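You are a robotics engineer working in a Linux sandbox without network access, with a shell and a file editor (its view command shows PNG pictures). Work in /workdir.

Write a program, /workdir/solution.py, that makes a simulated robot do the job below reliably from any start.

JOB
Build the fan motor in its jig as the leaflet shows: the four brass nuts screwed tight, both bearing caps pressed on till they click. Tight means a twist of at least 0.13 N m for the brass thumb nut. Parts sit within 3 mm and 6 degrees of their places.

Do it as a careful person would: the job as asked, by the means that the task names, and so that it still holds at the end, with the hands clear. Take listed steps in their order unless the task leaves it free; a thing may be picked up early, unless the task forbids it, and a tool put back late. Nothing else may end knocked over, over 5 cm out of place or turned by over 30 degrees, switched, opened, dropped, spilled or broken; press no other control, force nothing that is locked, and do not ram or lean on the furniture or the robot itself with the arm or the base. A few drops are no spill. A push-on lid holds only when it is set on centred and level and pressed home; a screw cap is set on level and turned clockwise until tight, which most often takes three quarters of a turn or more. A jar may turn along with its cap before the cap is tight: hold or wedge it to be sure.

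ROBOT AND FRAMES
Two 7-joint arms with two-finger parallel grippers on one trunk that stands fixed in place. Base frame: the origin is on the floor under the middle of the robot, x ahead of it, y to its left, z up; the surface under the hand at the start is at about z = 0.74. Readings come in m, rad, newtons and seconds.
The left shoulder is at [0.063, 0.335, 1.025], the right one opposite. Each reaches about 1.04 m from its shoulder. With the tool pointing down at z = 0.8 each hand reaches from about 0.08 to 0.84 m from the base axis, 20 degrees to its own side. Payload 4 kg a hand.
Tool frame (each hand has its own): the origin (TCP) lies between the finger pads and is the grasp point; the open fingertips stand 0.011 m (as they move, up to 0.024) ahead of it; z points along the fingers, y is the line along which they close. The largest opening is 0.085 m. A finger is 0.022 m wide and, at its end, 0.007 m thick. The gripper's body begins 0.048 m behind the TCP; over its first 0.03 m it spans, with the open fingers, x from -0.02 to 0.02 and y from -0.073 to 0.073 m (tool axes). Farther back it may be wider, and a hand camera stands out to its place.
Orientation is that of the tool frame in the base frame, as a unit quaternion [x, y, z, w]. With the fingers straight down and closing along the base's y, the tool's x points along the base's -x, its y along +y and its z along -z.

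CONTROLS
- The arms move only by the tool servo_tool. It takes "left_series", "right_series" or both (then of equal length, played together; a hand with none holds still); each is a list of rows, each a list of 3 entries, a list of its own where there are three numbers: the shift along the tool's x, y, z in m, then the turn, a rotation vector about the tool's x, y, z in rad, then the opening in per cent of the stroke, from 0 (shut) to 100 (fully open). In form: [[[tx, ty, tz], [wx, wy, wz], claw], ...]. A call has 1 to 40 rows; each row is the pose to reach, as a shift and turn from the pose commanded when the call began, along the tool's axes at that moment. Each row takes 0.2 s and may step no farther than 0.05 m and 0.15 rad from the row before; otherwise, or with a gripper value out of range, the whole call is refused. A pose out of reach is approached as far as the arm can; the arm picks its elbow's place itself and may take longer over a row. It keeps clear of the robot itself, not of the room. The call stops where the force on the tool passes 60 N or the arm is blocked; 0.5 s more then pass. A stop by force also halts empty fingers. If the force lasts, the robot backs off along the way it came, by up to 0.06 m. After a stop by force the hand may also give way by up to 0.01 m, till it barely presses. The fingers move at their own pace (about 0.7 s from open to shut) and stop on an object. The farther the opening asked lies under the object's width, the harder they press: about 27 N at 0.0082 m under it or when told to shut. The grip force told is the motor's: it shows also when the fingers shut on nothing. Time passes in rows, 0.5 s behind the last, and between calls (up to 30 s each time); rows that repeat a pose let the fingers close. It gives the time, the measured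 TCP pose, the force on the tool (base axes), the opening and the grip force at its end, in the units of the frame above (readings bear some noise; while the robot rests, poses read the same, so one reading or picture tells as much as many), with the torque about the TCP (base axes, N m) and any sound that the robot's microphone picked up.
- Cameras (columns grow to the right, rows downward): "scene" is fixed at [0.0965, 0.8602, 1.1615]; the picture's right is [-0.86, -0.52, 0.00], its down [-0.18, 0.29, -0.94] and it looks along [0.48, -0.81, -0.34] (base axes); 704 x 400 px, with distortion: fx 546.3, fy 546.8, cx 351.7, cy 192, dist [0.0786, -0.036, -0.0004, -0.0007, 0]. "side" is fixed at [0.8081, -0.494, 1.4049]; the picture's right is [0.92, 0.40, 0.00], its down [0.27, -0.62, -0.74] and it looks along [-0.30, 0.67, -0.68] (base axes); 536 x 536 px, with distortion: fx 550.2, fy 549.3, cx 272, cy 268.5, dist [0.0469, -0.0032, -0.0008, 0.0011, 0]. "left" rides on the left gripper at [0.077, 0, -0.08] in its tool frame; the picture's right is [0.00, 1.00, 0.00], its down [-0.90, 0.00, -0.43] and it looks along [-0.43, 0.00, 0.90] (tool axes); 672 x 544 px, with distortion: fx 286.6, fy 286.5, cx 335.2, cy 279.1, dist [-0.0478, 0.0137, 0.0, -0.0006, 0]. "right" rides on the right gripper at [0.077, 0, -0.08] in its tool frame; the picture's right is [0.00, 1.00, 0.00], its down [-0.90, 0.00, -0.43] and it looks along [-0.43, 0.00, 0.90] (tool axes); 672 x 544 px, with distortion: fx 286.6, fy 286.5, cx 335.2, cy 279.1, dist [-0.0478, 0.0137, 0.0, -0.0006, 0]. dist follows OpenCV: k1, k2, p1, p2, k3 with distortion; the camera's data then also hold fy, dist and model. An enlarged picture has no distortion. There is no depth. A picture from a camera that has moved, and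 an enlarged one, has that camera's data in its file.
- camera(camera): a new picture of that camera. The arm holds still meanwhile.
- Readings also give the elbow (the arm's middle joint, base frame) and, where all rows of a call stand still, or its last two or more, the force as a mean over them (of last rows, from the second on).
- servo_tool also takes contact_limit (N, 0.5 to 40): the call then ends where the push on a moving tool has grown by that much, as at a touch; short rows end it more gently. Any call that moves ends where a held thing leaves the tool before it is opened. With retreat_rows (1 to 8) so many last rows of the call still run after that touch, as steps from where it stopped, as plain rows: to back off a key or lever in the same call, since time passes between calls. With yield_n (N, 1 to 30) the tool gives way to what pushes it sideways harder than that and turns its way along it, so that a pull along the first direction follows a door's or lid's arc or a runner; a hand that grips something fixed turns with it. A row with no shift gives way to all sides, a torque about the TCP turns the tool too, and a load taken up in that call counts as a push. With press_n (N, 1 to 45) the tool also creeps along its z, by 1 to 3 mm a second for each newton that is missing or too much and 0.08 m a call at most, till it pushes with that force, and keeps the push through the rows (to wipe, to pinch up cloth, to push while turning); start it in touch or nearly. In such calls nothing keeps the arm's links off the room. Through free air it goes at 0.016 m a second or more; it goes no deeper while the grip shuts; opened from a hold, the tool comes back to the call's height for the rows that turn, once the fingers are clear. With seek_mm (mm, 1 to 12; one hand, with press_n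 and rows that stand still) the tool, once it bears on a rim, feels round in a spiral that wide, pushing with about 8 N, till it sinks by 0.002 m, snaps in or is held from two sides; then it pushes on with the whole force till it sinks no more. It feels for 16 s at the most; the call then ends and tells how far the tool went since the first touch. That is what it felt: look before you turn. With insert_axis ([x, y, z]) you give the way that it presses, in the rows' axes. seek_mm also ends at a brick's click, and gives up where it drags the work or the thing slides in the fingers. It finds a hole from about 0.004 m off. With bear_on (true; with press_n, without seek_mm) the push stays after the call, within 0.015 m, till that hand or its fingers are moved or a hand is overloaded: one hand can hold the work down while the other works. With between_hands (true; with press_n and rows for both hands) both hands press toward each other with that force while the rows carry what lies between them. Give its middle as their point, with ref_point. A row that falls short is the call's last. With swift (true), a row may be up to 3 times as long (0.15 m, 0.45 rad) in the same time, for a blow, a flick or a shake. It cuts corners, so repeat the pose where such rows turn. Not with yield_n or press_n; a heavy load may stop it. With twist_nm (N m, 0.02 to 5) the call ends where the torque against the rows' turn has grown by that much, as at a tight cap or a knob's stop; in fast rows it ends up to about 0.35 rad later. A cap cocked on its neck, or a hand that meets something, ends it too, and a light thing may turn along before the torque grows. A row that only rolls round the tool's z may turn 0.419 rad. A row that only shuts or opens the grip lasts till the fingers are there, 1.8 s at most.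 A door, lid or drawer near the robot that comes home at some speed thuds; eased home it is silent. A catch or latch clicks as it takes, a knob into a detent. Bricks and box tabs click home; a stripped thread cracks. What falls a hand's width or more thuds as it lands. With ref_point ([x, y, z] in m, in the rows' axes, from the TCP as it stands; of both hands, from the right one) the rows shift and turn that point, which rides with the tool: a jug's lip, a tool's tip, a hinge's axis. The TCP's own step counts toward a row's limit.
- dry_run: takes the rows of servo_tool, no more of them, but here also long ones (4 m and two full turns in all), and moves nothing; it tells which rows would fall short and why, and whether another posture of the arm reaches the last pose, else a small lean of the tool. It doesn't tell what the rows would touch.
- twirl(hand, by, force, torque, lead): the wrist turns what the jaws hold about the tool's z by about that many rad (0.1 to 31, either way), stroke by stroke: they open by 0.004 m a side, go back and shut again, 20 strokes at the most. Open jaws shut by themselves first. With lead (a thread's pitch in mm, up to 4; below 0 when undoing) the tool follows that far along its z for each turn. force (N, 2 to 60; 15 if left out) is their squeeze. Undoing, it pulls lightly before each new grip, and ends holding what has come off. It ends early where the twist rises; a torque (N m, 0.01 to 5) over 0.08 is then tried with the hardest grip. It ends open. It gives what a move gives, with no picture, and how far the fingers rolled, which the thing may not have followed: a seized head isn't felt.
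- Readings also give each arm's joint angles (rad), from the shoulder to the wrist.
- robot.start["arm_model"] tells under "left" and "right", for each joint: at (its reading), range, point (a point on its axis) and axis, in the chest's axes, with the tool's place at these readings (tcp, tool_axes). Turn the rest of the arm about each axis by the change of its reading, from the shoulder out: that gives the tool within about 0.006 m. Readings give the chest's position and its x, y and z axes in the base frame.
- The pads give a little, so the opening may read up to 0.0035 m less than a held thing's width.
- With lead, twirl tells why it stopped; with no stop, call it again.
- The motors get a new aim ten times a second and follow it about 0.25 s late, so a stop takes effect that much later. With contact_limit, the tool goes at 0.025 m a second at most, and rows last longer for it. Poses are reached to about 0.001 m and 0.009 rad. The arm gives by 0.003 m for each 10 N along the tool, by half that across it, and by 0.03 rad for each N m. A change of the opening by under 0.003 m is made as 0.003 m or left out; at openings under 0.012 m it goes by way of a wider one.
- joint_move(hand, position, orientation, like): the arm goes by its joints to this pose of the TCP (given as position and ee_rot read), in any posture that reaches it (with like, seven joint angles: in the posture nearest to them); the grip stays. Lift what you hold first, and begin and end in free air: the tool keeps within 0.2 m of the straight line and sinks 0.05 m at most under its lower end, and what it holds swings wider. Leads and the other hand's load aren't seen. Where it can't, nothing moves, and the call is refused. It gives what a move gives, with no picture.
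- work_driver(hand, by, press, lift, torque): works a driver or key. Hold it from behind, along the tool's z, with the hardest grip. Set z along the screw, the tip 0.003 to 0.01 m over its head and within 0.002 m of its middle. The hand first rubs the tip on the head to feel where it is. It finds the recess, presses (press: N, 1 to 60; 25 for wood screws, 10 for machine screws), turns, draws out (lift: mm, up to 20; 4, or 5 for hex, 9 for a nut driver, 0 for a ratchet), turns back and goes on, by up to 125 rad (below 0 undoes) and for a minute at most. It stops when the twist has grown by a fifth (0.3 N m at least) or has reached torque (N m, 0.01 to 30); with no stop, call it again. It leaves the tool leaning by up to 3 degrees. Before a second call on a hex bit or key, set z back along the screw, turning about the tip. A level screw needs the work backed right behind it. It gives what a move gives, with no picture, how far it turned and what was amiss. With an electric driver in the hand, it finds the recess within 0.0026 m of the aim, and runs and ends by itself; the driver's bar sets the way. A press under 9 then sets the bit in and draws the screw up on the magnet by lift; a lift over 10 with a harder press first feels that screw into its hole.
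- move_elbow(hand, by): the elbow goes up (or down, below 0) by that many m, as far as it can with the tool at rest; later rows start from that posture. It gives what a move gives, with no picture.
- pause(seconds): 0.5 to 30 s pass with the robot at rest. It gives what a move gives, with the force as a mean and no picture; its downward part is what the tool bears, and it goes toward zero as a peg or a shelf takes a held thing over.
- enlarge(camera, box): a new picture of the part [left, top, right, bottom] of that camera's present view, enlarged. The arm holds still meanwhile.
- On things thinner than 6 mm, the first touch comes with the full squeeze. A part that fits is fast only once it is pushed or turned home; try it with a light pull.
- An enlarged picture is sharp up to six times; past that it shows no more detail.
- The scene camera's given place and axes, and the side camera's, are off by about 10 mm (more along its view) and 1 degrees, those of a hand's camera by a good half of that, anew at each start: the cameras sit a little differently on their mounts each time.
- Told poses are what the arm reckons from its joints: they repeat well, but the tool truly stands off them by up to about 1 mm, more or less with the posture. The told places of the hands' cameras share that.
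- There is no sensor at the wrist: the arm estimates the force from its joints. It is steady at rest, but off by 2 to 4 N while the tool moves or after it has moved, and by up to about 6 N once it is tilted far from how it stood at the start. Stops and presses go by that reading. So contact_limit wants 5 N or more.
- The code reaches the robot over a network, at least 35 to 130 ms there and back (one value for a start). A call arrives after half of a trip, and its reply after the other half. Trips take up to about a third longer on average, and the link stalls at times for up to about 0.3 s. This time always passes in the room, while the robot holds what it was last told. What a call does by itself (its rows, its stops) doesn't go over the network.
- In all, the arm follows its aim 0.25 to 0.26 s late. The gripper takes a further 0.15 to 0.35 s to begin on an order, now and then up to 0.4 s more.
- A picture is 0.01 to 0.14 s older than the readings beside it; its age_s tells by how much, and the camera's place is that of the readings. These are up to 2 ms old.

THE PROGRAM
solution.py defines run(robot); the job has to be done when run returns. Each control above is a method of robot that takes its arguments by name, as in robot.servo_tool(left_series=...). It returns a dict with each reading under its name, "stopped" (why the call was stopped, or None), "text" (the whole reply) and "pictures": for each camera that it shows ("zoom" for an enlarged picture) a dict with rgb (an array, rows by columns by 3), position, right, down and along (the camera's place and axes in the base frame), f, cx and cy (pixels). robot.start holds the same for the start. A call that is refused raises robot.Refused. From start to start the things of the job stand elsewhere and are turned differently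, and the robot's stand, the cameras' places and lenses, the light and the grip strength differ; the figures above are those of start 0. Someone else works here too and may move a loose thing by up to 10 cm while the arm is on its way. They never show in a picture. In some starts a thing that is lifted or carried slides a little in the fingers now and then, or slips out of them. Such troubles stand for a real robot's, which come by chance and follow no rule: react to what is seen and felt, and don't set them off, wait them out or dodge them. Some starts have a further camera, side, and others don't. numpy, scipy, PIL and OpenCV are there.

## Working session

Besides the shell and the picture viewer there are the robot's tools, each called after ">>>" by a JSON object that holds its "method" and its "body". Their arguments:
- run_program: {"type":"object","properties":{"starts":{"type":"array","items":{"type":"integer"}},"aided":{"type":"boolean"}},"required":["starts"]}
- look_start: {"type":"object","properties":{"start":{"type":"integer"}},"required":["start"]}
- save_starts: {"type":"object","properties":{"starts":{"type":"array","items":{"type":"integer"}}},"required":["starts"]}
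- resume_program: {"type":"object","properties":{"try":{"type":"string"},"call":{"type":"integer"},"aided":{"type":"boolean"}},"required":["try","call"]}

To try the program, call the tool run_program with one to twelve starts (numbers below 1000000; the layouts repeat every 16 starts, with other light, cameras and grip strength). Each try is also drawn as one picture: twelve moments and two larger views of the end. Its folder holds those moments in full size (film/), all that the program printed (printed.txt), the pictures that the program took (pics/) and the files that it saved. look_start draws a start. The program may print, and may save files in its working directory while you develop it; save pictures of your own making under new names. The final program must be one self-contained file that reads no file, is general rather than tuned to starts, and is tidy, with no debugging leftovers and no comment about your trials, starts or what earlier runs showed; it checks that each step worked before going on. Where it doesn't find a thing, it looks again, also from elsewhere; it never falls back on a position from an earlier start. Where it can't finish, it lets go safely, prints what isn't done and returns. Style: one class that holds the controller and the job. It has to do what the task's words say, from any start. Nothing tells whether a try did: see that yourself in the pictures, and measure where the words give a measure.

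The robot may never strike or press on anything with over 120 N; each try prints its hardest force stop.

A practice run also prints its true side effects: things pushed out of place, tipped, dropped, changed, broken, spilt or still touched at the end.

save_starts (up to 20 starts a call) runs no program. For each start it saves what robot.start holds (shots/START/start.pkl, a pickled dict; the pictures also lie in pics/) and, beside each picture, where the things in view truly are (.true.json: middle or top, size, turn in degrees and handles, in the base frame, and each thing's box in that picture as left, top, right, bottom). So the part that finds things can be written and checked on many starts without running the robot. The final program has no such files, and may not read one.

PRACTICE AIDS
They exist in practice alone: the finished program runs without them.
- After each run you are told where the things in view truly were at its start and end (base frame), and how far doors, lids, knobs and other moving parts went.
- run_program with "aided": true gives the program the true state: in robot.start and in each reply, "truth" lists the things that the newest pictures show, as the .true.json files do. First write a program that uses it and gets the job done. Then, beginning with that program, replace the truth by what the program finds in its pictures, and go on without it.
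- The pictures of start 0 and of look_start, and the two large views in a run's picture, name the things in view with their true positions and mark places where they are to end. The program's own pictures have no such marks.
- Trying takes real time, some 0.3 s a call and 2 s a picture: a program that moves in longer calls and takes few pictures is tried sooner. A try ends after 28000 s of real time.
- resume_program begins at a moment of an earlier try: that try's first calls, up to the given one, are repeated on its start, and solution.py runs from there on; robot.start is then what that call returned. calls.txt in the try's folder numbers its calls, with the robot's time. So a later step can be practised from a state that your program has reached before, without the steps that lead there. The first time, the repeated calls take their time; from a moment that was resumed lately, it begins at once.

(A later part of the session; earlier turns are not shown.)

```bash
cd /workdir && wc -l src/* && cat dev/build.sh && cat src/00_head.py src/10_motion.py
```

```text
  251 src/00_head.py
  154 src/10_motion.py
  249 src/20_vision.py
  174 src/30_setup.py
  103 src/40_find.py
  140 src/50_plan.py
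  195 src/60_handle.py
  255 src/65_fallen.py
  164 src/70_fit.py
  137 src/80_job.py
    4 src/90_run.py
 1826 total
#!/bin/bash
# build.sh probe.py : dev build with hooks ; build.sh final : clean build
cd /workdir
if [ "$1" = final ]; then cat src/*.py | grep -v '# DEV$' > solution.py; else cat src/[0-8]*.py dev/hooks.py $1 > solution.py; fi
python3 -m py_compile solution.py && wc -l solution.py
"""Builds the fan motor in its jig, step by step as the leaflet shows.

The hand cameras are calibrated on the jig. Every part is then located by fitting an edge
model to enlarged pictures: on the bench, in the fingers, and once more in its place.
Lengths are in millimetres and poses are 4 x 4 matrices in the base frame. A part's own
frame has its origin in the middle of its foot, with z along its axis.
"""
from contextlib import suppress
from itertools import product
from types import SimpleNamespace as Record

import cv2
import numpy as np
from numpy.linalg import inv, norm
from scipy import ndimage
from scipy.optimize import least_squares
from scipy.spatial import cKDTree
from scipy.spatial.transform import Rotation

HANDS = {"left": 1, "right": -1}
UP = np.array([0.0, 0.0, 1.0])
QUARTER = np.pi / 2
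CORNERS = np.array([[1, 1], [-1, -1], [-1, 1], [1, -1]])


def ring(bore, radius, top, bevel=0.4, floors=(0.3, 0.3)):
    return [(bore, floors[0]), (bore, top - 0.5), (bore + 0.4, top), (radius - bevel, top),
            (radius, top - bevel - 0.1), (radius, floors[1])]


# Each shape as seen from above: its (radius, height) corners from the axis outward.
PROFILES = {
    "fingers": [(0, 0)],
    "jig": [(7, 0), (7, 16)],
    "studded bell": [(5, 0), (5, 4), *ring(8.2, 15.9, 13, floors=(4, 4)), (32.8, 4), (32.8, 30)],
    "front bell": [(5, 20), (5, 24), *ring(8.2, 15.9, 33, floors=(24, 24))],
    "stator": [(22.45, 10), (22.45, 26)],
    "rotor": [(0, 118), (2.7, 118), (4, 116.7), (4, 56), (19.55, 56), (19.55, 54), (21.85, 54),
              (21.85, 38)],
    "shaft": [(0, 10), (2.7, 10), (4, 8.7), (4, 0)],
    "bearing": ring(4.25, 8, 17, 1.0, (0.3, 1)),
    "felt ring": ring(8.25, 12.9, 8),
    "blue cap": ring(4.93, 15.5, 10, floors=(8.2, 0.3)),
    "black cap": ring(4.93, 15.5, 10, floors=(8.2, 0.3)),
    "spacer": ring(4.22, 7, 10),
    "thrust ring": ring(4.22, 9, 7),
    "slinger": ring(4.22, 8, 9),
    "nut": [(2.8, 0), (2.8, 10), (9, 10), (9, 0)],
    "cap's inside": [(4.93, 0), (4.93, 1.6), (13.2, 1.6), (13.2, 10), (15.5, 10), (15.5, 0.3)],
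    "bell's inside": [(5, 9), (5, 13), (32.8, 13), (32.8, 33)],
    "bell's back": [(5, 76), (5, 80)],
}
UNDERSIDES = {"blue cap": "cap's inside", "black cap": "cap's inside",
              "front bell": "bell's inside", "studded bell": "bell's back"}
OVERHANGS = {"bell's inside": 9, "bell's back": 50}

# The large parts as plain drums, the main one first: radius or half side, foot and top.
DRUMS = {
    "studded bell": [(38, 0, 30), (31.5, 30, 80)], "stator": [(38, 10, 26), (27.5, 0, 36)],
    "front bell": [(38, 0, 24), (15.9, 24, 33)],
    "rotor": [(21.85, 37, 55), (3.3, 0.5, 29), (3.3, 64, 117.5)],
}
SQUARE = ("studded bell", "stator", "front bell", "bell's inside", "bell's back")
ANGULAR = SQUARE + ("jig", "fingers")
HALF_SIDE = 38.0
STUDS = 29.0 * CORNERS
JIG_HALF = np.array([62.5, 67.5])
JIG_SCREWS = np.c_[CORNERS * [51.0, 56.0], np.full(4, 16.7)]

# The ends of the edges that the camera sees on a fully open finger, in the tool's frame.
FINGER_EDGES = [((11, 49.5, -24), (11, 49.5, 7)), ((11, 44.35, -24), (11, 44.35, 7)),
                ((-11, 42.85, -24), (-11, 42.85, 5)), ((-7, 42.85, 11.35), (7, 42.85, 11.35)),
                *[((11, 44.7, z), (11, 48.7, z)) for z in (8, -26.4)] * 3]

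# How each part shows from above: the height and radii of its plainest circles, and the
# ranges of hue, saturation and brightness (against the mat's) between them.
ANY_HUE = (-180, 180)
LOOKS = {
    "studded bell": (30, (32.8,), ANY_HUE, (0, 0.3), (0.7, 9)),
    "front bell": (24, (22.5, 27.5), ANY_HUE, (0, 0.3), (0.7, 9)),
    "stator": (31, (23, 32), (5, 35), (0.5, 1), (0.4, 9)),
    "rotor": (55, (19.55, 21.85), ANY_HUE, (0, 0.3), (0.7, 9)),
    "bearing": (16.5, (4.4, 7.9), (15, 85), (0.2, 1), (0.5, 9)),
    "felt ring": (8, (8.4, 12.8), (30, 130), (0, 0.4), (1.0, 9)),
    "blue cap": (10, (5.1, 15.4), (-165, -110), (0.2, 1), (0.5, 9)),
    "black cap": (10, (5.1, 15.4), ANY_HUE, (0, 0.3), (0, 1.15)),
    "spacer": (10, (4.4, 6.9), ANY_HUE, (0, 0.3), (1.0, 9)),
    "thrust ring": (7, (4.4, 8.9), (-20, 14), (0.3, 1), (0.6, 9)),
    "slinger": (9, (4.4, 7.9), (42, 85), (0.3, 1), (0.9, 9)),
    "nut": (10, (2.8, 9.0), (32, 85), (0.1, 1), (0.6, 9)),
}
LARGE = SQUARE + ("rotor",)
FASTENED = ("nut", "blue cap", "black cap")
ONE_WAY = FASTENED + ("studded bell", "front bell", "rotor")
MAT_TINT = np.array([0.76, 1.0, 0.85])

# How each part is taken: its width between the pads and the fingertips' height over its foot.
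GRIPS = {
    "studded bell": (76, 14), "stator": (76, 10), "front bell": (76, 5), "rotor": (8, 80),
    "bearing": (16, 10), "felt ring": (25.8, 1.5), "blue cap": (31, 2.5), "black cap": (31, 2.5),
    "spacer": (14, 2), "thrust ring": (18, 1.5), "slinger": (16, 1.5), "nut": (18, 2.5),
}

# The leaflet's steps: the part, its place in the jig, and the height of its foot where it
# first meets the motor.
STEPS = [Record(kind=kind, place=np.array(place, float), entry=entry) for kind, place, entry in [
    ("studded bell", (0, 0, 16), 27),
    ("bearing", (0, 0, 20), 29),
    ("felt ring", (0, 0, 29), 37),
    ("blue cap", (0, 0, 29), 37),
    ("stator", (0, 0, 36), 86),
    ("rotor", (0, 0, 8), 39),
    ("spacer", (0, 0, 64), 126),
    ("thrust ring", (0, 0, 74), 126),
    ("front bell", (0, 0, 62), 106),
    *[("nut", (*stud, 86), 96) for stud in STUDS],
    ("bearing", (0, 0, 86), 126),
    ("felt ring", (0, 0, 95), 126),
    ("black cap", (0, 0, 95), 118),
    ("slinger", (0, 0, 105), 126)]]
SHAFT_END = 116     # where the last 10 mm of the fitted rotor's shaft begin

PITCH, NUT_TURNS = 0.8, 6.3
STROKE = 2.5        # how far the wrist rolls to either side while it runs a nut down
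TORQUES = (0.2, 0.2, 0.17, 0.17, 0.15, 0.15, 0.15)    # N m; weak fingers slip at the higher ones
TOUCH = 7           # N; the least push that the arm feels for certain
GAP = 3.5           # between an open finger and the part
LYING = 0.8         # the tilt from which a part counts as lying on its side
AWKWARD = 10        # the cost of a grip from which a better way is sought
REGRIP = 14         # the cost of having to put a fallen part down and take it again
ATTEMPTS = 7

BENCH = 740.0       # the bench top, roughly; it is measured at the jig
UPPER_ARM, FOREARM = 420.8, 314.5
WRIST = 309.5       # from the TCP back to the wrist's centre
REACH = 724.0       # from the shoulder to the wrist, with the elbow still a little bent
TWIST = 2.45        # how far the hand may be turned from the arm's own direction


def frame(position=(0, 0, 0), turn=(0, 0, 0)):
    pose = np.eye(4)
    pose[:3, :3] = Rotation.from_rotvec(turn).as_matrix()
    pose[:3, 3] = position
    return pose


def upright(position, yaw=0.0):
    return frame(position, yaw * UP)


def tool_frame(position, heading, lean=0.0):
    """Fingers down, the camera toward `heading`, the fingers leaning that way by `lean`."""
    return upright(position, heading) @ frame(turn=(0, -lean, 0)) @ np.diag([1.0, -1, -1, 1])


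def shifted(pose, shift):
    return frame(shift) @ pose


def at_height(pose, z):
    return shifted(pose, (z - pose[2, 3]) * UP)


def apply(pose, points):
    return np.asarray(points, float) @ pose[:3, :3].T + pose[:3, 3]


def yaw_of(pose):
    return np.arctan2(pose[1, 0], pose[0, 0])


def tilt_of(pose):
    return np.arccos(np.clip(pose[2, 2], -1, 1))


def askew(pose):
    return tilt_of(pose) >= 0.04


def on_side(pose):
    return LYING < tilt_of(pose) < np.pi - LYING


def wrap(angle, period=2 * np.pi):
    return (angle + period / 2) % period - period / 2


def unit(vectors):
    return vectors / (norm(vectors, axis=-1, keepdims=True) + 1e-12)


def sample(image, pixels):
    """The image's values at sub-pixel places, zero outside it."""
    flat = pixels.reshape(-1, pixels.shape[-2], 2).astype(np.float32)
    values = cv2.remap(image, flat, None, cv2.INTER_LINEAR)
    return values.reshape(pixels.shape[:-1] + image.shape[2:])


def lattice(ticks, centre=(0, 0), z=0.0):
    """Points of a level square grid."""
    return np.stack(np.meshgrid(centre[0] + ticks, centre[1] + ticks, [z]), -1).reshape(-1, 3)


def arc(radius, z, centre=(0, 0), start=0.0, span=2 * np.pi):
    """Edge samples along a level arc: rows of position and direction."""
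    count = int(np.clip(radius * 6, 24, 72) * span / (2 * np.pi)) + 1
    a = start + (np.arange(count) + 0.5) * span / count
    return np.c_[centre[0] + radius * np.cos(a), centre[1] + radius * np.sin(a), z + 0 * a,
                 -np.sin(a), np.cos(a), 0 * a]


def line(start, end, step=2.5):
    start, end = np.array(start, float), np.array(end, float)
    count = int(norm(end - start) / step) + 1
    share = (np.arange(count)[:, None] + 0.5) / count
    return np.c_[start + share * (end - start), np.tile(unit(end - start), (count, 1))]


def moved(pose, edges):
    return np.c_[apply(pose, edges[:, :3]), edges[:, 3:] @ pose[:3, :3].T]


def repeated(edges, times):
    """The edges, repeated evenly round the z axis."""
    return [moved(frame(turn=2 * np.pi * k / times * UP), np.vstack(edges)) for k in range(times)]


class FanMotorBuilder:
    def __init__(self, robot):
        self.robot = robot
        self.reading = start = robot.start
        chest = np.eye(4)
        chest[:3, :3] = np.array(start["chest axes"]).T
        chest[:3, 3] = 1e3 * np.array(start["chest position"])
        self.arms = {}
        for hand in HANDS:
            model = start["arm_model"][hand]
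            tool, lens = self.tool(hand), start["pictures"][hand]
            self.arms[hand] = Record(
                shoulder=apply(chest, 1e3 * np.r_[model["point"][0][:2], model["point"][1][2]]),
                roll_sense=np.sign(model["axis"][6][2]), lens=lens,
                mount=inv(tool) @ self.camera_pose(lens), correction=np.eye(4),
                bias=np.zeros(3), aim=tool, opening=85.0, jig=None, mat=None)
        self.bench, self.jig = BENCH, None
        self.scenery = self.mat = self.bumps = np.zeros((0, 3))
        self.loose, self.done = [], 0
        self.stack, self.sway = np.eye(4), np.zeros(3)
        self.hand, self.held = "left", None
        self.last_kind, self.last_seen = STEPS[0].kind, np.array([500, 0, BENCH])
        self.offered, self.sounds = None, ""

    # ------------------------------------------------------------------ motion

    def command(self, control, **arguments):
        self.reading = getattr(self.robot, control)(**arguments)
        self.sounds += str(self.reading.get("heard") or "")
        return self.reading

    def tool(self, hand):
        return frame(1e3 * np.array(self.reading[f"{hand}_position"]),
                     Rotation.from_quat(self.reading[f"{hand}_ee_rot"]).as_rotvec())

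    def width(self, hand):
        return 1e3 * self.reading[f"{hand}_grip_width"]

    def squeeze(self, hand):
        return self.reading[f"{hand}_grasp_force"]

    def joints(self, hand):
        return self.reading[f"{hand}_joint angles"]

    def bearing_from_shoulder(self, hand, point):
        offset = point[:2] - self.arms[hand].shoulder[:2]
        return np.arctan2(offset[1], offset[0])

    def twist(self, hand, pose):
        return wrap(yaw_of(pose) - self.bearing_from_shoulder(hand, pose[:3, 3]))

    def stretch(self, hand, pose):
        return norm(apply(pose, (0, 0, -WRIST)) - self.arms[hand].shoulder)

    def bend(self, hand, pose):
        """How far the wrist is bent down, with the elbow on top; near zero it would flip over."""
        wrist = apply(pose, (0, 0, -WRIST)) - self.arms[hand].shoulder
        cosine = (wrist @ wrist + FOREARM ** 2 - UPPER_ARM ** 2) / (2 * FOREARM * norm(wrist))
        forearm = np.arcsin(unit(wrist)[2]) - np.arccos(np.clip(cosine, -1, 1))
        return forearm + QUARTER - np.arctan2(pose[:3, 2] @ unit(wrist * [1, 1, 0]), -pose[2, 2])

    def reaches(self, hand, pose):
        return (275 < self.stretch(hand, pose) < REACH and abs(self.twist(hand, pose)) < TWIST
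                and 0.2 < self.bend(hand, pose) < 1.95)

    def swing(self, hand, start, goal):
        """The turn about the vertical from start to goal that stays in the wrist's range."""
        rolled = self.arms[hand].roll_sense * self.joints(hand)[6]
        now = rolled + wrap(self.twist(hand, start) - rolled)
        return (self.twist(hand, goal) - now + self.bearing_from_shoulder(hand, goal[:3, 3])
                - self.bearing_from_shoulder(hand, start[:3, 3]))

    @staticmethod
    def blend(start, goal, share, swing=0.0):
        rest = Rotation.from_matrix((inv(start) @ frame(turn=-swing * UP) @ goal)[:3, :3])
        pose = frame(turn=share * swing * UP) @ start @ frame(turn=share * rest.as_rotvec())
        pose[:3, 3] = start[:3, 3] + share * (goal[:3, 3] - start[:3, 3])
        return pose

    def pace(self, path, step):
        """Poses one row apart along a path of poses, easing in and out."""
        cost = [max(norm(b[:3, 3] - a[:3, 3]) / step,
                    Rotation.from_matrix(a[:3, :3].T @ b[:3, :3]).magnitude() / 0.145, 1e-6)
                for a, b in zip(path, path[1:])]
        along = np.r_[0, np.cumsum(cost)]
        shares = [1.0] * int(np.ceil(along[-1]))
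        if step > 15 and along[-1] > 0.4:
            shares = [0.5] + shares[1:] + [0.5, 0.15]
        marks = np.interp(np.cumsum(shares) / sum(shares) * along[-1], along, range(len(path)))
        legs = np.minimum(marks.astype(int), len(path) - 2)
        return [self.blend(path[i], path[i + 1], mark - i) for i, mark in zip(legs, marks)]

    def play(self, tracks, **options):
        """Sends each hand through its list of poses, one row a pose."""
        length = max(map(len, tracks.values()))
        size = int(np.ceil(length / np.ceil(length / 36)))
        for first in range(0, length, size):
            series = {}
            for hand, poses in tracks.items():
                arm = self.arms[hand]
                origin, previous, rows = inv(arm.aim), np.array([0, 0, 0, 1.0]), []
                for index in range(first, min(first + size, length)):
                    arm.aim = poses[min(index, len(poses) - 1)]
                    step = origin @ arm.aim
                    q = Rotation.from_matrix(step[:3, :3]).as_quat()
                    previous = q = q if q @ previous >= 0 else -q
                    turn = unit(q[:3]) * 2 * np.arctan2(norm(q[:3]), q[3])
                    rows.append([(step[:3, 3] / 1e3).tolist(), turn.tolist(),
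                                 min(100.0, arm.opening / 0.85)])
                series[f"{hand}_series"] = rows
            self.command("servo_tool", **series, **options)
            for hand in tracks:
                self.follow(hand)
            self.check_grip()
            if self.reading["stopped"]:
                break
        return self.reading

    def check_grip(self):
        hand, held = self.hand, self.held
        left = "left the tool" in (self.reading["stopped"] or "") and self.squeeze(hand) < 0.4
        if held and (left or self.width(hand) < held.width - 3):
            way = (self.tool(hand)[:3, 3] - self.last_seen) * [1, 1, 0]
            self.held, self.last_seen = None, self.last_seen + unit(way) * max(norm(way) - 45, 0)
            raise RuntimeError(f"the {held.kind} slipped out of the fingers")

    def follow(self, hand):
        """Keeps track of the commanded pose, round which the measured one wanders a little."""
        arm, tool, stop = self.arms[hand], self.tool(hand), self.reading["stopped"]
        gap = inv(arm.aim) @ tool
        shift, turn = gap[:3, 3], Rotation.from_matrix(gap[:3, :3]).as_rotvec()
        if stop and "row's line" in stop and norm((tool - arm.aim)[:2, 3]) < 3 and norm(turn) < 0.03:
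            arm.aim = shifted(arm.aim, (tool - arm.aim)[2, 3] * UP)
        elif stop:
            arm.aim = tool
        else:
            arm.aim = arm.aim @ frame(np.where(abs(shift) > 1.5, 1, 0.3) * shift,
                                      np.where(abs(turn) > 0.02, 1, 0.2) * turn)

    def move(self, hand, *path, step=40.0, hold=0, **options):
        poses = self.pace([self.arms[hand].aim, *path], step)
        return self.play({hand: poses + poses[-1:] * hold}, **options)

    def sweep(self, hand, goal):
        """Close poses on the straight way from where the hand is to the goal."""
        start = self.arms[hand].aim
        swing = self.swing(hand, start, goal)
        count = int(max(norm(goal[:2, 3] - start[:2, 3]) / 8, abs(swing) / 0.08)) + 2
        return [self.blend(start, goal, share, swing) for share in np.linspace(0, 1, count)]

    def set_grip(self, hand, opening):
        self.arms[hand].opening = opening = min(opening, 85.0)
        self.command("servo_tool", **{f"{hand}_series": [[[0, 0, 0], [0, 0, 0], opening / 0.85]]})

    def pinch(self, hand, width):
        """Closes so lightly on a soft part that it stays round."""
        opening = width - 1.8
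        for _ in range(6):
            self.set_grip(hand, opening)
            if not self.reading["stopped"]:
                self.play({hand: [self.arms[hand].aim]})
            if not self.reading["stopped"]:
                if 0.7 < self.squeeze(hand) < 3:
                    return
                opening += 0.3 * np.sign(self.squeeze(hand) - 1.5)
            self.set_grip(hand, width + 2 * GAP)
        raise RuntimeError("the fingers get no hold on the felt ring")

    def straighten(self, hand):
        """Swings an arm round that reaches back over its shoulder, where it has little range."""
        arm, angles = self.arms[hand], self.joints(hand)
        if max(abs(angles[0]), abs(angles[2])) > 1.75:
            near = arm.shoulder + (320, 0, 30)
            self.move(hand, tool_frame(near, yaw_of(arm.aim)))
            self.command("joint_move", hand=hand, position=(near / 1e3).tolist(),
                         orientation=[1, 0, 0, 0], like=[0, 0.1, 0, 1.8, 0, 1.2, 0])
            arm.aim = self.tool(hand)
```

```bash
cd /workdir && cat src/65_fallen.py
```

```text
    # ------------------------------------------------------------------ fallen parts

    def middle(self, kind, pose):
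        return apply(pose, np.mean(self.drums(kind)[0][1:]) * UP)

    def rims(self, kind):
        points = np.vstack([arc(r, z)[:, :3] for r, *ends in self.drums(kind) for z in ends])
        x, y = abs(unit(points[:, :2])).T
        square = norm(points[:, :2], axis=1) > 30
        points[square, :2] /= np.maximum.reduce([x, y, (x + y) * 38 / 70])[square, None]
        return points

    def ways_to_lie(self, kind):
        """The poses in which a part may have come to rest over the origin, grouped by tilt."""
        step, spins = 0.5, [0.0]
        tilts = [0, QUARTER, 0.35, 0.7, 1.15]
        if kind in SQUARE:
            step, spins = 0.25, np.arange(0, QUARTER, 0.2)
            tilts = [0, QUARTER, 0.26, 0.52, 0.78, 1.04, 1.3]
        if kind in UNDERSIDES:
            tilts = dict.fromkeys(either for tilt in tilts for either in (tilt, np.pi - tilt))
        if kind == "rotor":
            step, tilts = 0.09, [0, 1.13, 1.3, 1.44, QUARTER, 1.7, 1.84]
        rims, groups = self.rims(kind), []
        for tilt in tilts:
            yaws = np.linspace(0, 2 * np.pi, int(2 * np.pi * np.sin(tilt) / step) + 2)[1:]
            turns = [frame(turn=Rotation.from_euler("ZYZ", (yaw, tilt, spin)).as_rotvec())
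                     for yaw, spin in product(yaws, spins)]
            groups.append([shifted(turn, -np.r_[self.middle(kind, turn)[:2],
                                                apply(turn, rims)[:, 2].min()]) for turn in turns])
        return groups

    def ground(self, places, things):
        """The height of whatever a part would land on at these places."""
        return np.max([np.full(len(places), self.bench)] + [
            thing.pose[2, 3] + self.surface(thing.kind, apply(inv(thing.pose), places))
            for thing in things if thing.kind != "rotor" and not askew(thing.pose)], axis=0)

    def landings(self, near, span, things):
        """Places to search from, the nearest first, on the ground and on any ledge beside them."""
        grid = lattice(np.arange(-93 - span, 98 + span, 1.2 * span), near)
        low = self.ground(grid, things)
        high = np.max([self.ground(grid + edge[:3], things) for edge in arc(span / 2, 0)], axis=0)
        places = np.r_[np.c_[grid[:, :2], low], np.c_[grid[:, :2], high][high > low + 8]]
        return sorted(places, key=lambda place: norm(place - near))

    def rests(self, kind, pose, things):
        """Whether a part at this pose would neither float nor stick in something."""
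        points = apply(pose, self.rims(kind) * [0.7, 0.7, 1])
        gaps = points[:, 2] - self.ground(points, things)
        return np.percentile(gaps, 10) > -3 and gaps.min() < 20

    def home_in(self, view, kind, guesses, span, freedom, screens):
        """Fits a part that may lie any way, first to a coarse and then to a finer picture."""
        scale = self.scale(view, guesses[0][:3, 3])
        sizes = (0.5, 1.2, 2) if kind in LARGE else (1.5, 2) if kind == "nut" else (1.5, 3)
        factors = 0.8 ** np.rint(np.log(np.array(sizes) / scale) / np.log(0.8)).clip(0)
        plain = kind == "rotor" and on_side(guesses[0])
        views = [self.coarser(view, factor, plain) for factor in factors]
        pose = self.search(views[0], kind, guesses, span)
        for picture in views:
            pose, support = self.refine(picture, kind, pose, freedom * np.array([3, 3, 0.2, 0.2]),
                                        screens)
        return pose, support

    def confirm(self, views, kind, pose, screens):
        """A part's pose from the three views that show it best, with the share of edges found."""
        fits = []
        counts = [len(self.visible_edges(view, kind, pose)) for view in views]
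        for view in views:
            if len(self.visible_edges(view, kind, pose, screens)) > 0.5 * max(counts):
                fit, support = self.home_in(view, kind, [pose], 7, 0.4, screens)
                if self.colour_fits(view, kind, fit, shaded=True):
                    fits.append((support, fit, view.pose[:3, 3]))
        if len(fits) < 3:
            return pose, 0.0
        supports, poses, eyes = zip(*sorted(fits, key=lambda fit: -fit[0])[:3])
        middles = np.array([self.middle(kind, pose) for pose in poses])
        across = [1.01 * np.eye(3) - np.outer(ray, ray) for ray in unit(middles - eyes)]
        middle = np.linalg.solve(sum(across), sum(a @ m for a, m in zip(across, middles)))
        turns = Rotation.from_matrix(np.array(poses)[:, :3, :3])
        pose = frame(turn=turns.mean().as_rotvec())
        discord = (norm(middles - middle, axis=1).mean() / 60
                   + norm(turns.apply(UP) - pose[:3, 2], axis=1).mean())
        return shifted(pose, middle - self.middle(kind, pose)), np.mean(supports) - discord

    def spot_fallen(self, views, kind, near):
        """The poses of all parts of this kind that lie about `near`, in any way and on anything."""
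        things = self.motor() + [part for part in self.loose if part.kind != kind]
        screens = [(thing.kind, thing.pose) for thing in things if thing.kind in ANGULAR]
        span, ways, found = max(12, 0.8 * self.radius(kind)), self.ways_to_lie(kind), []
        patch = np.vstack([arc(share * span, 5)[:, :3] for share in (0.25, 0.5, 0.75)])
        for group, place in product(ways, self.landings(near, span, things)):
            outward = unit((place - self.jig[:3, 3]) * [1, 1, 0])
            view = max(views, key=lambda view: unit(view.pose[:3, 3] - place) @ (UP + 0.4 * outward))
            rgb = sample(view.rgb, self.project(view, place + patch))
            if np.mean(self.has_colour(view, kind, rgb, shaded=True) & ~self.is_mat(rgb)) < 0.12:
                continue
            guesses = [shifted(way, place) for way in group]
            pose, support = self.home_in(view, kind, guesses, span, 1, screens)
            if support > 0.5 and self.colour_fits(view, kind, pose, shaded=True):
                pose, support = self.confirm(views, kind, pose, screens)
                if kind in SQUARE and on_side(pose):    # its box looks the same either way round
                    mirrored = pose @ frame(2 * self.middle(kind, np.eye(4)), (np.pi, 0, 0))
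                    pose, support = max((self.confirm(views, kind, guess, screens)
                                         for guess in (pose, mirrored)), key=lambda fit: fit[1])
                # A small silhouette is easily mistaken; a large one never shows in full.
                support -= on_side(pose) * (-0.08 if kind in LARGE else 0.15)
                if self.rests(kind, pose, things):
                    found.append((pose, support))
                    if kind in LARGE and support > 0.85:
                        break
        poses, taken = [], [self.middle(thing.kind, thing.pose) for thing in things[1:]]
        taken += [self.seat(step)[:3, 3] for step in STEPS if step.kind == kind]
        apart = np.array([1, 1, kind in LARGE])
        for pose, support in sorted(found, key=lambda fit: -fit[1]):
            middle = self.middle(kind, pose)
            if support > 0.45: self.note("  fallen?", kind, middle - self.jig[:3, 3], tilt_of(pose), support)  # DEV
            if support > 0.62 and all(norm((middle - other) * apart) > 9 for other in taken):
                poses.append(pose)
                taken.append(middle)
        return poses

    def find_fallen(self, kind, near):
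        """Looks closely at a place where a part went astray."""
        near = np.r_[near[:2], self.bench + 16]
        self.engage("left" if near[1] > 0 else "right")
        area = near + np.c_[(70 + self.radius(kind)) * CORNERS, np.zeros(4)]
        poses = self.spot_fallen(self.circle(self.hand, area, 165), kind, near)
        self.loose = [part for part in self.loose if not (
            part.kind == kind and askew(part.pose) and norm(part.pose[:3, 3] - near) < 110)]
        for pose in poses[:self.needed(kind)][::-1]:
            if tilt_of(pose) < (0.04 if kind in SQUARE else 0.15):
                pose = upright(pose[:3, 3], yaw_of(pose))
                pose = at_height(pose, self.bench) if pose[2, 3] < self.bench + 4 else pose
            self.note("FOUND", kind, pose[:3, 3], pose[:3, 2])  # DEV
            self.forget(kind, pose)
            self.loose.insert(0, Record(kind=kind, pose=pose))

    def forget(self, kind, pose):
        middle = self.middle(kind, pose)
        self.loose = [part for part in self.loose
                      if part.kind != kind or norm(self.middle(kind, part.pose) - middle) > 14]

    def ways_to_hold(self, kind, pose):
        """How a part can be pinched: the tool's axes at the point between the pads, and the width."""
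        axis, middle = pose[:3, 2], self.middle(kind, pose)
        first, count = (pose[:3, 0], 4) if kind in SQUARE else (unit(np.cross(axis, UP + 1e-6)), 16)
        turns = Rotation.from_rotvec(np.outer(np.arange(count), axis) * 2 * np.pi / count)
        holds = [(middle, across, 2 * self.radius(kind)) for across in turns.apply(first)]
        if kind == "rotor":
            holds += [(apply(pose, z * UP), across, 8)
                      for across in turns.apply(first) for z in (12, 84)]
        elif kind not in SQUARE:
            holds += [(middle, across, self.height(kind)) for across in (axis, -axis)]
        return [(tool_frame(point, np.arctan2(y, x) + QUARTER) @ frame(turn=(-np.arcsin(z), 0, 0)),
                 width) for point, (x, y, z), width in holds if abs(z) < 0.6]

    @staticmethod
    def lean_to_stand(kind, grip):
        """The lean at which a part held so stands upright, or else rests on its side or head.

        Gives it with a cost for the quarter turns that remain and for a part left to tip.
        """
        turn = np.arctan2(grip[2, 0], -grip[2, 2])
        if abs(grip[2, 1]) > 0.5:
            return 0.0, REGRIP
        for quarters in range(3):
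            lean = wrap(turn - np.sign(turn) * quarters * QUARTER, (1 + (kind in ONE_WAY)) * np.pi)
            after = np.clip(lean, -0.7, 1.0)
            if abs(lean - after) <= (0 if kind in LARGE else 0.36 / (1 + quarters)):
                return after, REGRIP * quarters + 5 * abs(lean - after)
        return 0.0, np.inf

    def plan_turn(self, part):
        """Chooses how to take a part that does not stand upright.

        It is taken with the hand leaning one way, to be leant the other way afterward. Where
        there is no room or reach for that, it is first moved as it lies.
        """
        kind, best = part.kind, Record(cost=np.inf, part=part)
        rims, points = apply(part.pose, self.rims(kind)), self.obstacles(part)
        floor = rims[:, 2].min() + 1
        beside, own = points[points[:, 2] > floor], apply(part.pose, self.hull(kind))
        below = np.vstack([points, lattice(np.arange(-120, 121, 8), rims[0], self.bench)])
        for (hold, width), lean, aside in product(self.ways_to_hold(kind, part.pose),
                                                  (-0.7, -0.6, -0.4, -0.2, 0, 0.2, 0.4, 0.6, 0.7, 0.9),
                                                  (0, -2.5, 2.5, -5, 5)):
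            pinch, opening = hold @ frame(turn=(0, lean, 0)), width + 2 * GAP
            after, cost = self.lean_to_stand(kind, inv(part.pose) @ pinch)
            tool = pinch @ frame((aside, 0, -self.fingertip(width)))
            tips = apply(tool, self.tip_corners(width))
            turn = tool_frame((0, 0, 0), 0, after) @ inv(pinch)
            depths = [(tips[:, 2].min() - floor) / -tool[2, 2],
                      (apply(turn, tips)[:, 2].min() - apply(turn, rims)[:, 2].min()) / np.cos(after)]
            depth = min(depths[0], np.clip(depths[1] - 1, 0.5, 12))
            cost += 3 * max(abs(lean), abs(after)) + 0.3 * abs(aside) + 8 / (2 + max(depth, 0))
            cost += max(depth - depths[1], 0) * np.cos(after)
            tool = tool @ frame(depth * UP)
            hands = [hand for hand in HANDS if depth > 0 and cost < best.cost
                     and self.reaches(hand, tool) and self.reaches(hand, shifted(tool, 50 * UP))]
            for hand in hands:
                room = np.r_[self.clearances(beside, tool, opening)[:4],
                             self.clearances(below, tool, opening)[4:]]
                room = np.minimum(room, self.clearances(own, tool, opening) + 2)
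                total = cost + self.crowding(room) + 0.2 * self.twist(hand, tool) ** 2
                if total < best.cost:
                    best = Record(cost=total, part=part, hand=hand, lean=lean, after=after,
                                  grip=inv(part.pose) @ tool, width=width, pose=part.pose)
                    best.room = (room.min(), after, aside, depth, depths[1], width)  # DEV
        return best

    def turn_over(self, part):
        """Brings a fallen part to a free spot: upright, or else so that it can be turned next."""
        kind, plan = part.kind, self.plan_turn(part)
        self.take(plan)
        self.lift()
        hand, held = self.hand, self.held
        tool, spot = tool_frame((0, 0, 0), 0, plan.after), self.free_spot("stator", [self.hand])
        if kind not in ONE_WAY and tilt_of(tool @ held.pose) > QUARTER:
            held.pose = held.pose @ self.upturned(kind)
            held.origin = held.origin @ self.upturned(kind)
        points = apply(tool, np.r_[apply(held.pose, self.rims(kind)), self.tip_corners(plan.width)])
        tool = shifted(tool, -np.r_[self.middle(kind, tool @ held.pose)[:2], points[:, 2].min() - 1])
        if tilt_of(tool @ held.pose) > LYING:
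            tools = [spot @ frame(turn=a * UP) @ tool for a in np.arange(0, 6.28, 0.5)]
            pose = min((tool @ held.pose for tool in tools if self.reaches(hand, tool)),
                       key=lambda pose: self.plan_turn(Record(kind=kind, pose=pose)).cost,
                       default=held.origin)
        else:
            pose = self.best_turn(spot, 30, tool) @ tool @ held.pose
            if kind == "rotor":     # it stands only if it is set down quite upright
                self.travel(hand, shifted(pose, 20 * UP) @ inv(held.pose))
                view = self.shoot(hand, self.span(kind, self.tool(hand) @ held.pose), 20)
                seen, _ = self.locate(view, kind, [view.tool @ held.pose], 6, (2, 2, 0.04, 0), ())
                held.pose, pose = inv(view.tool) @ seen, at_height(pose, self.bench - 1)
        self.set_down(pose)
        self.find_fallen(kind, spot[:3, 3])
        for part in self.stock(kind)[:1]:     # the ends of a nut look alike, as do a lying cap's
            if kind in FASTENED and part.pose[:3, 2] @ pose[:3, 2] < -0.5 and (
                    kind == "nut" or on_side(pose)):
                part.pose = part.pose @ self.upturned(kind)

    def stand_up(self, kind):
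        """Turns the loose parts of this kind till they stand the right way up."""
        for _ in range(5):
            for part in [part for part in self.stock(kind) if askew(part.pose)][:1]:
                self.turn_over(part)

    def reverse_nut(self):
        """Takes the held nut back to the bench and turns it end over end."""
        self.set_down(self.best_turn(self.free_spot("stator", [self.hand]), 30, inv(self.held.pose)))
        self.loose[0].pose = self.loose[0].pose @ self.upturned("nut")
        self.stand_up("nut")
```

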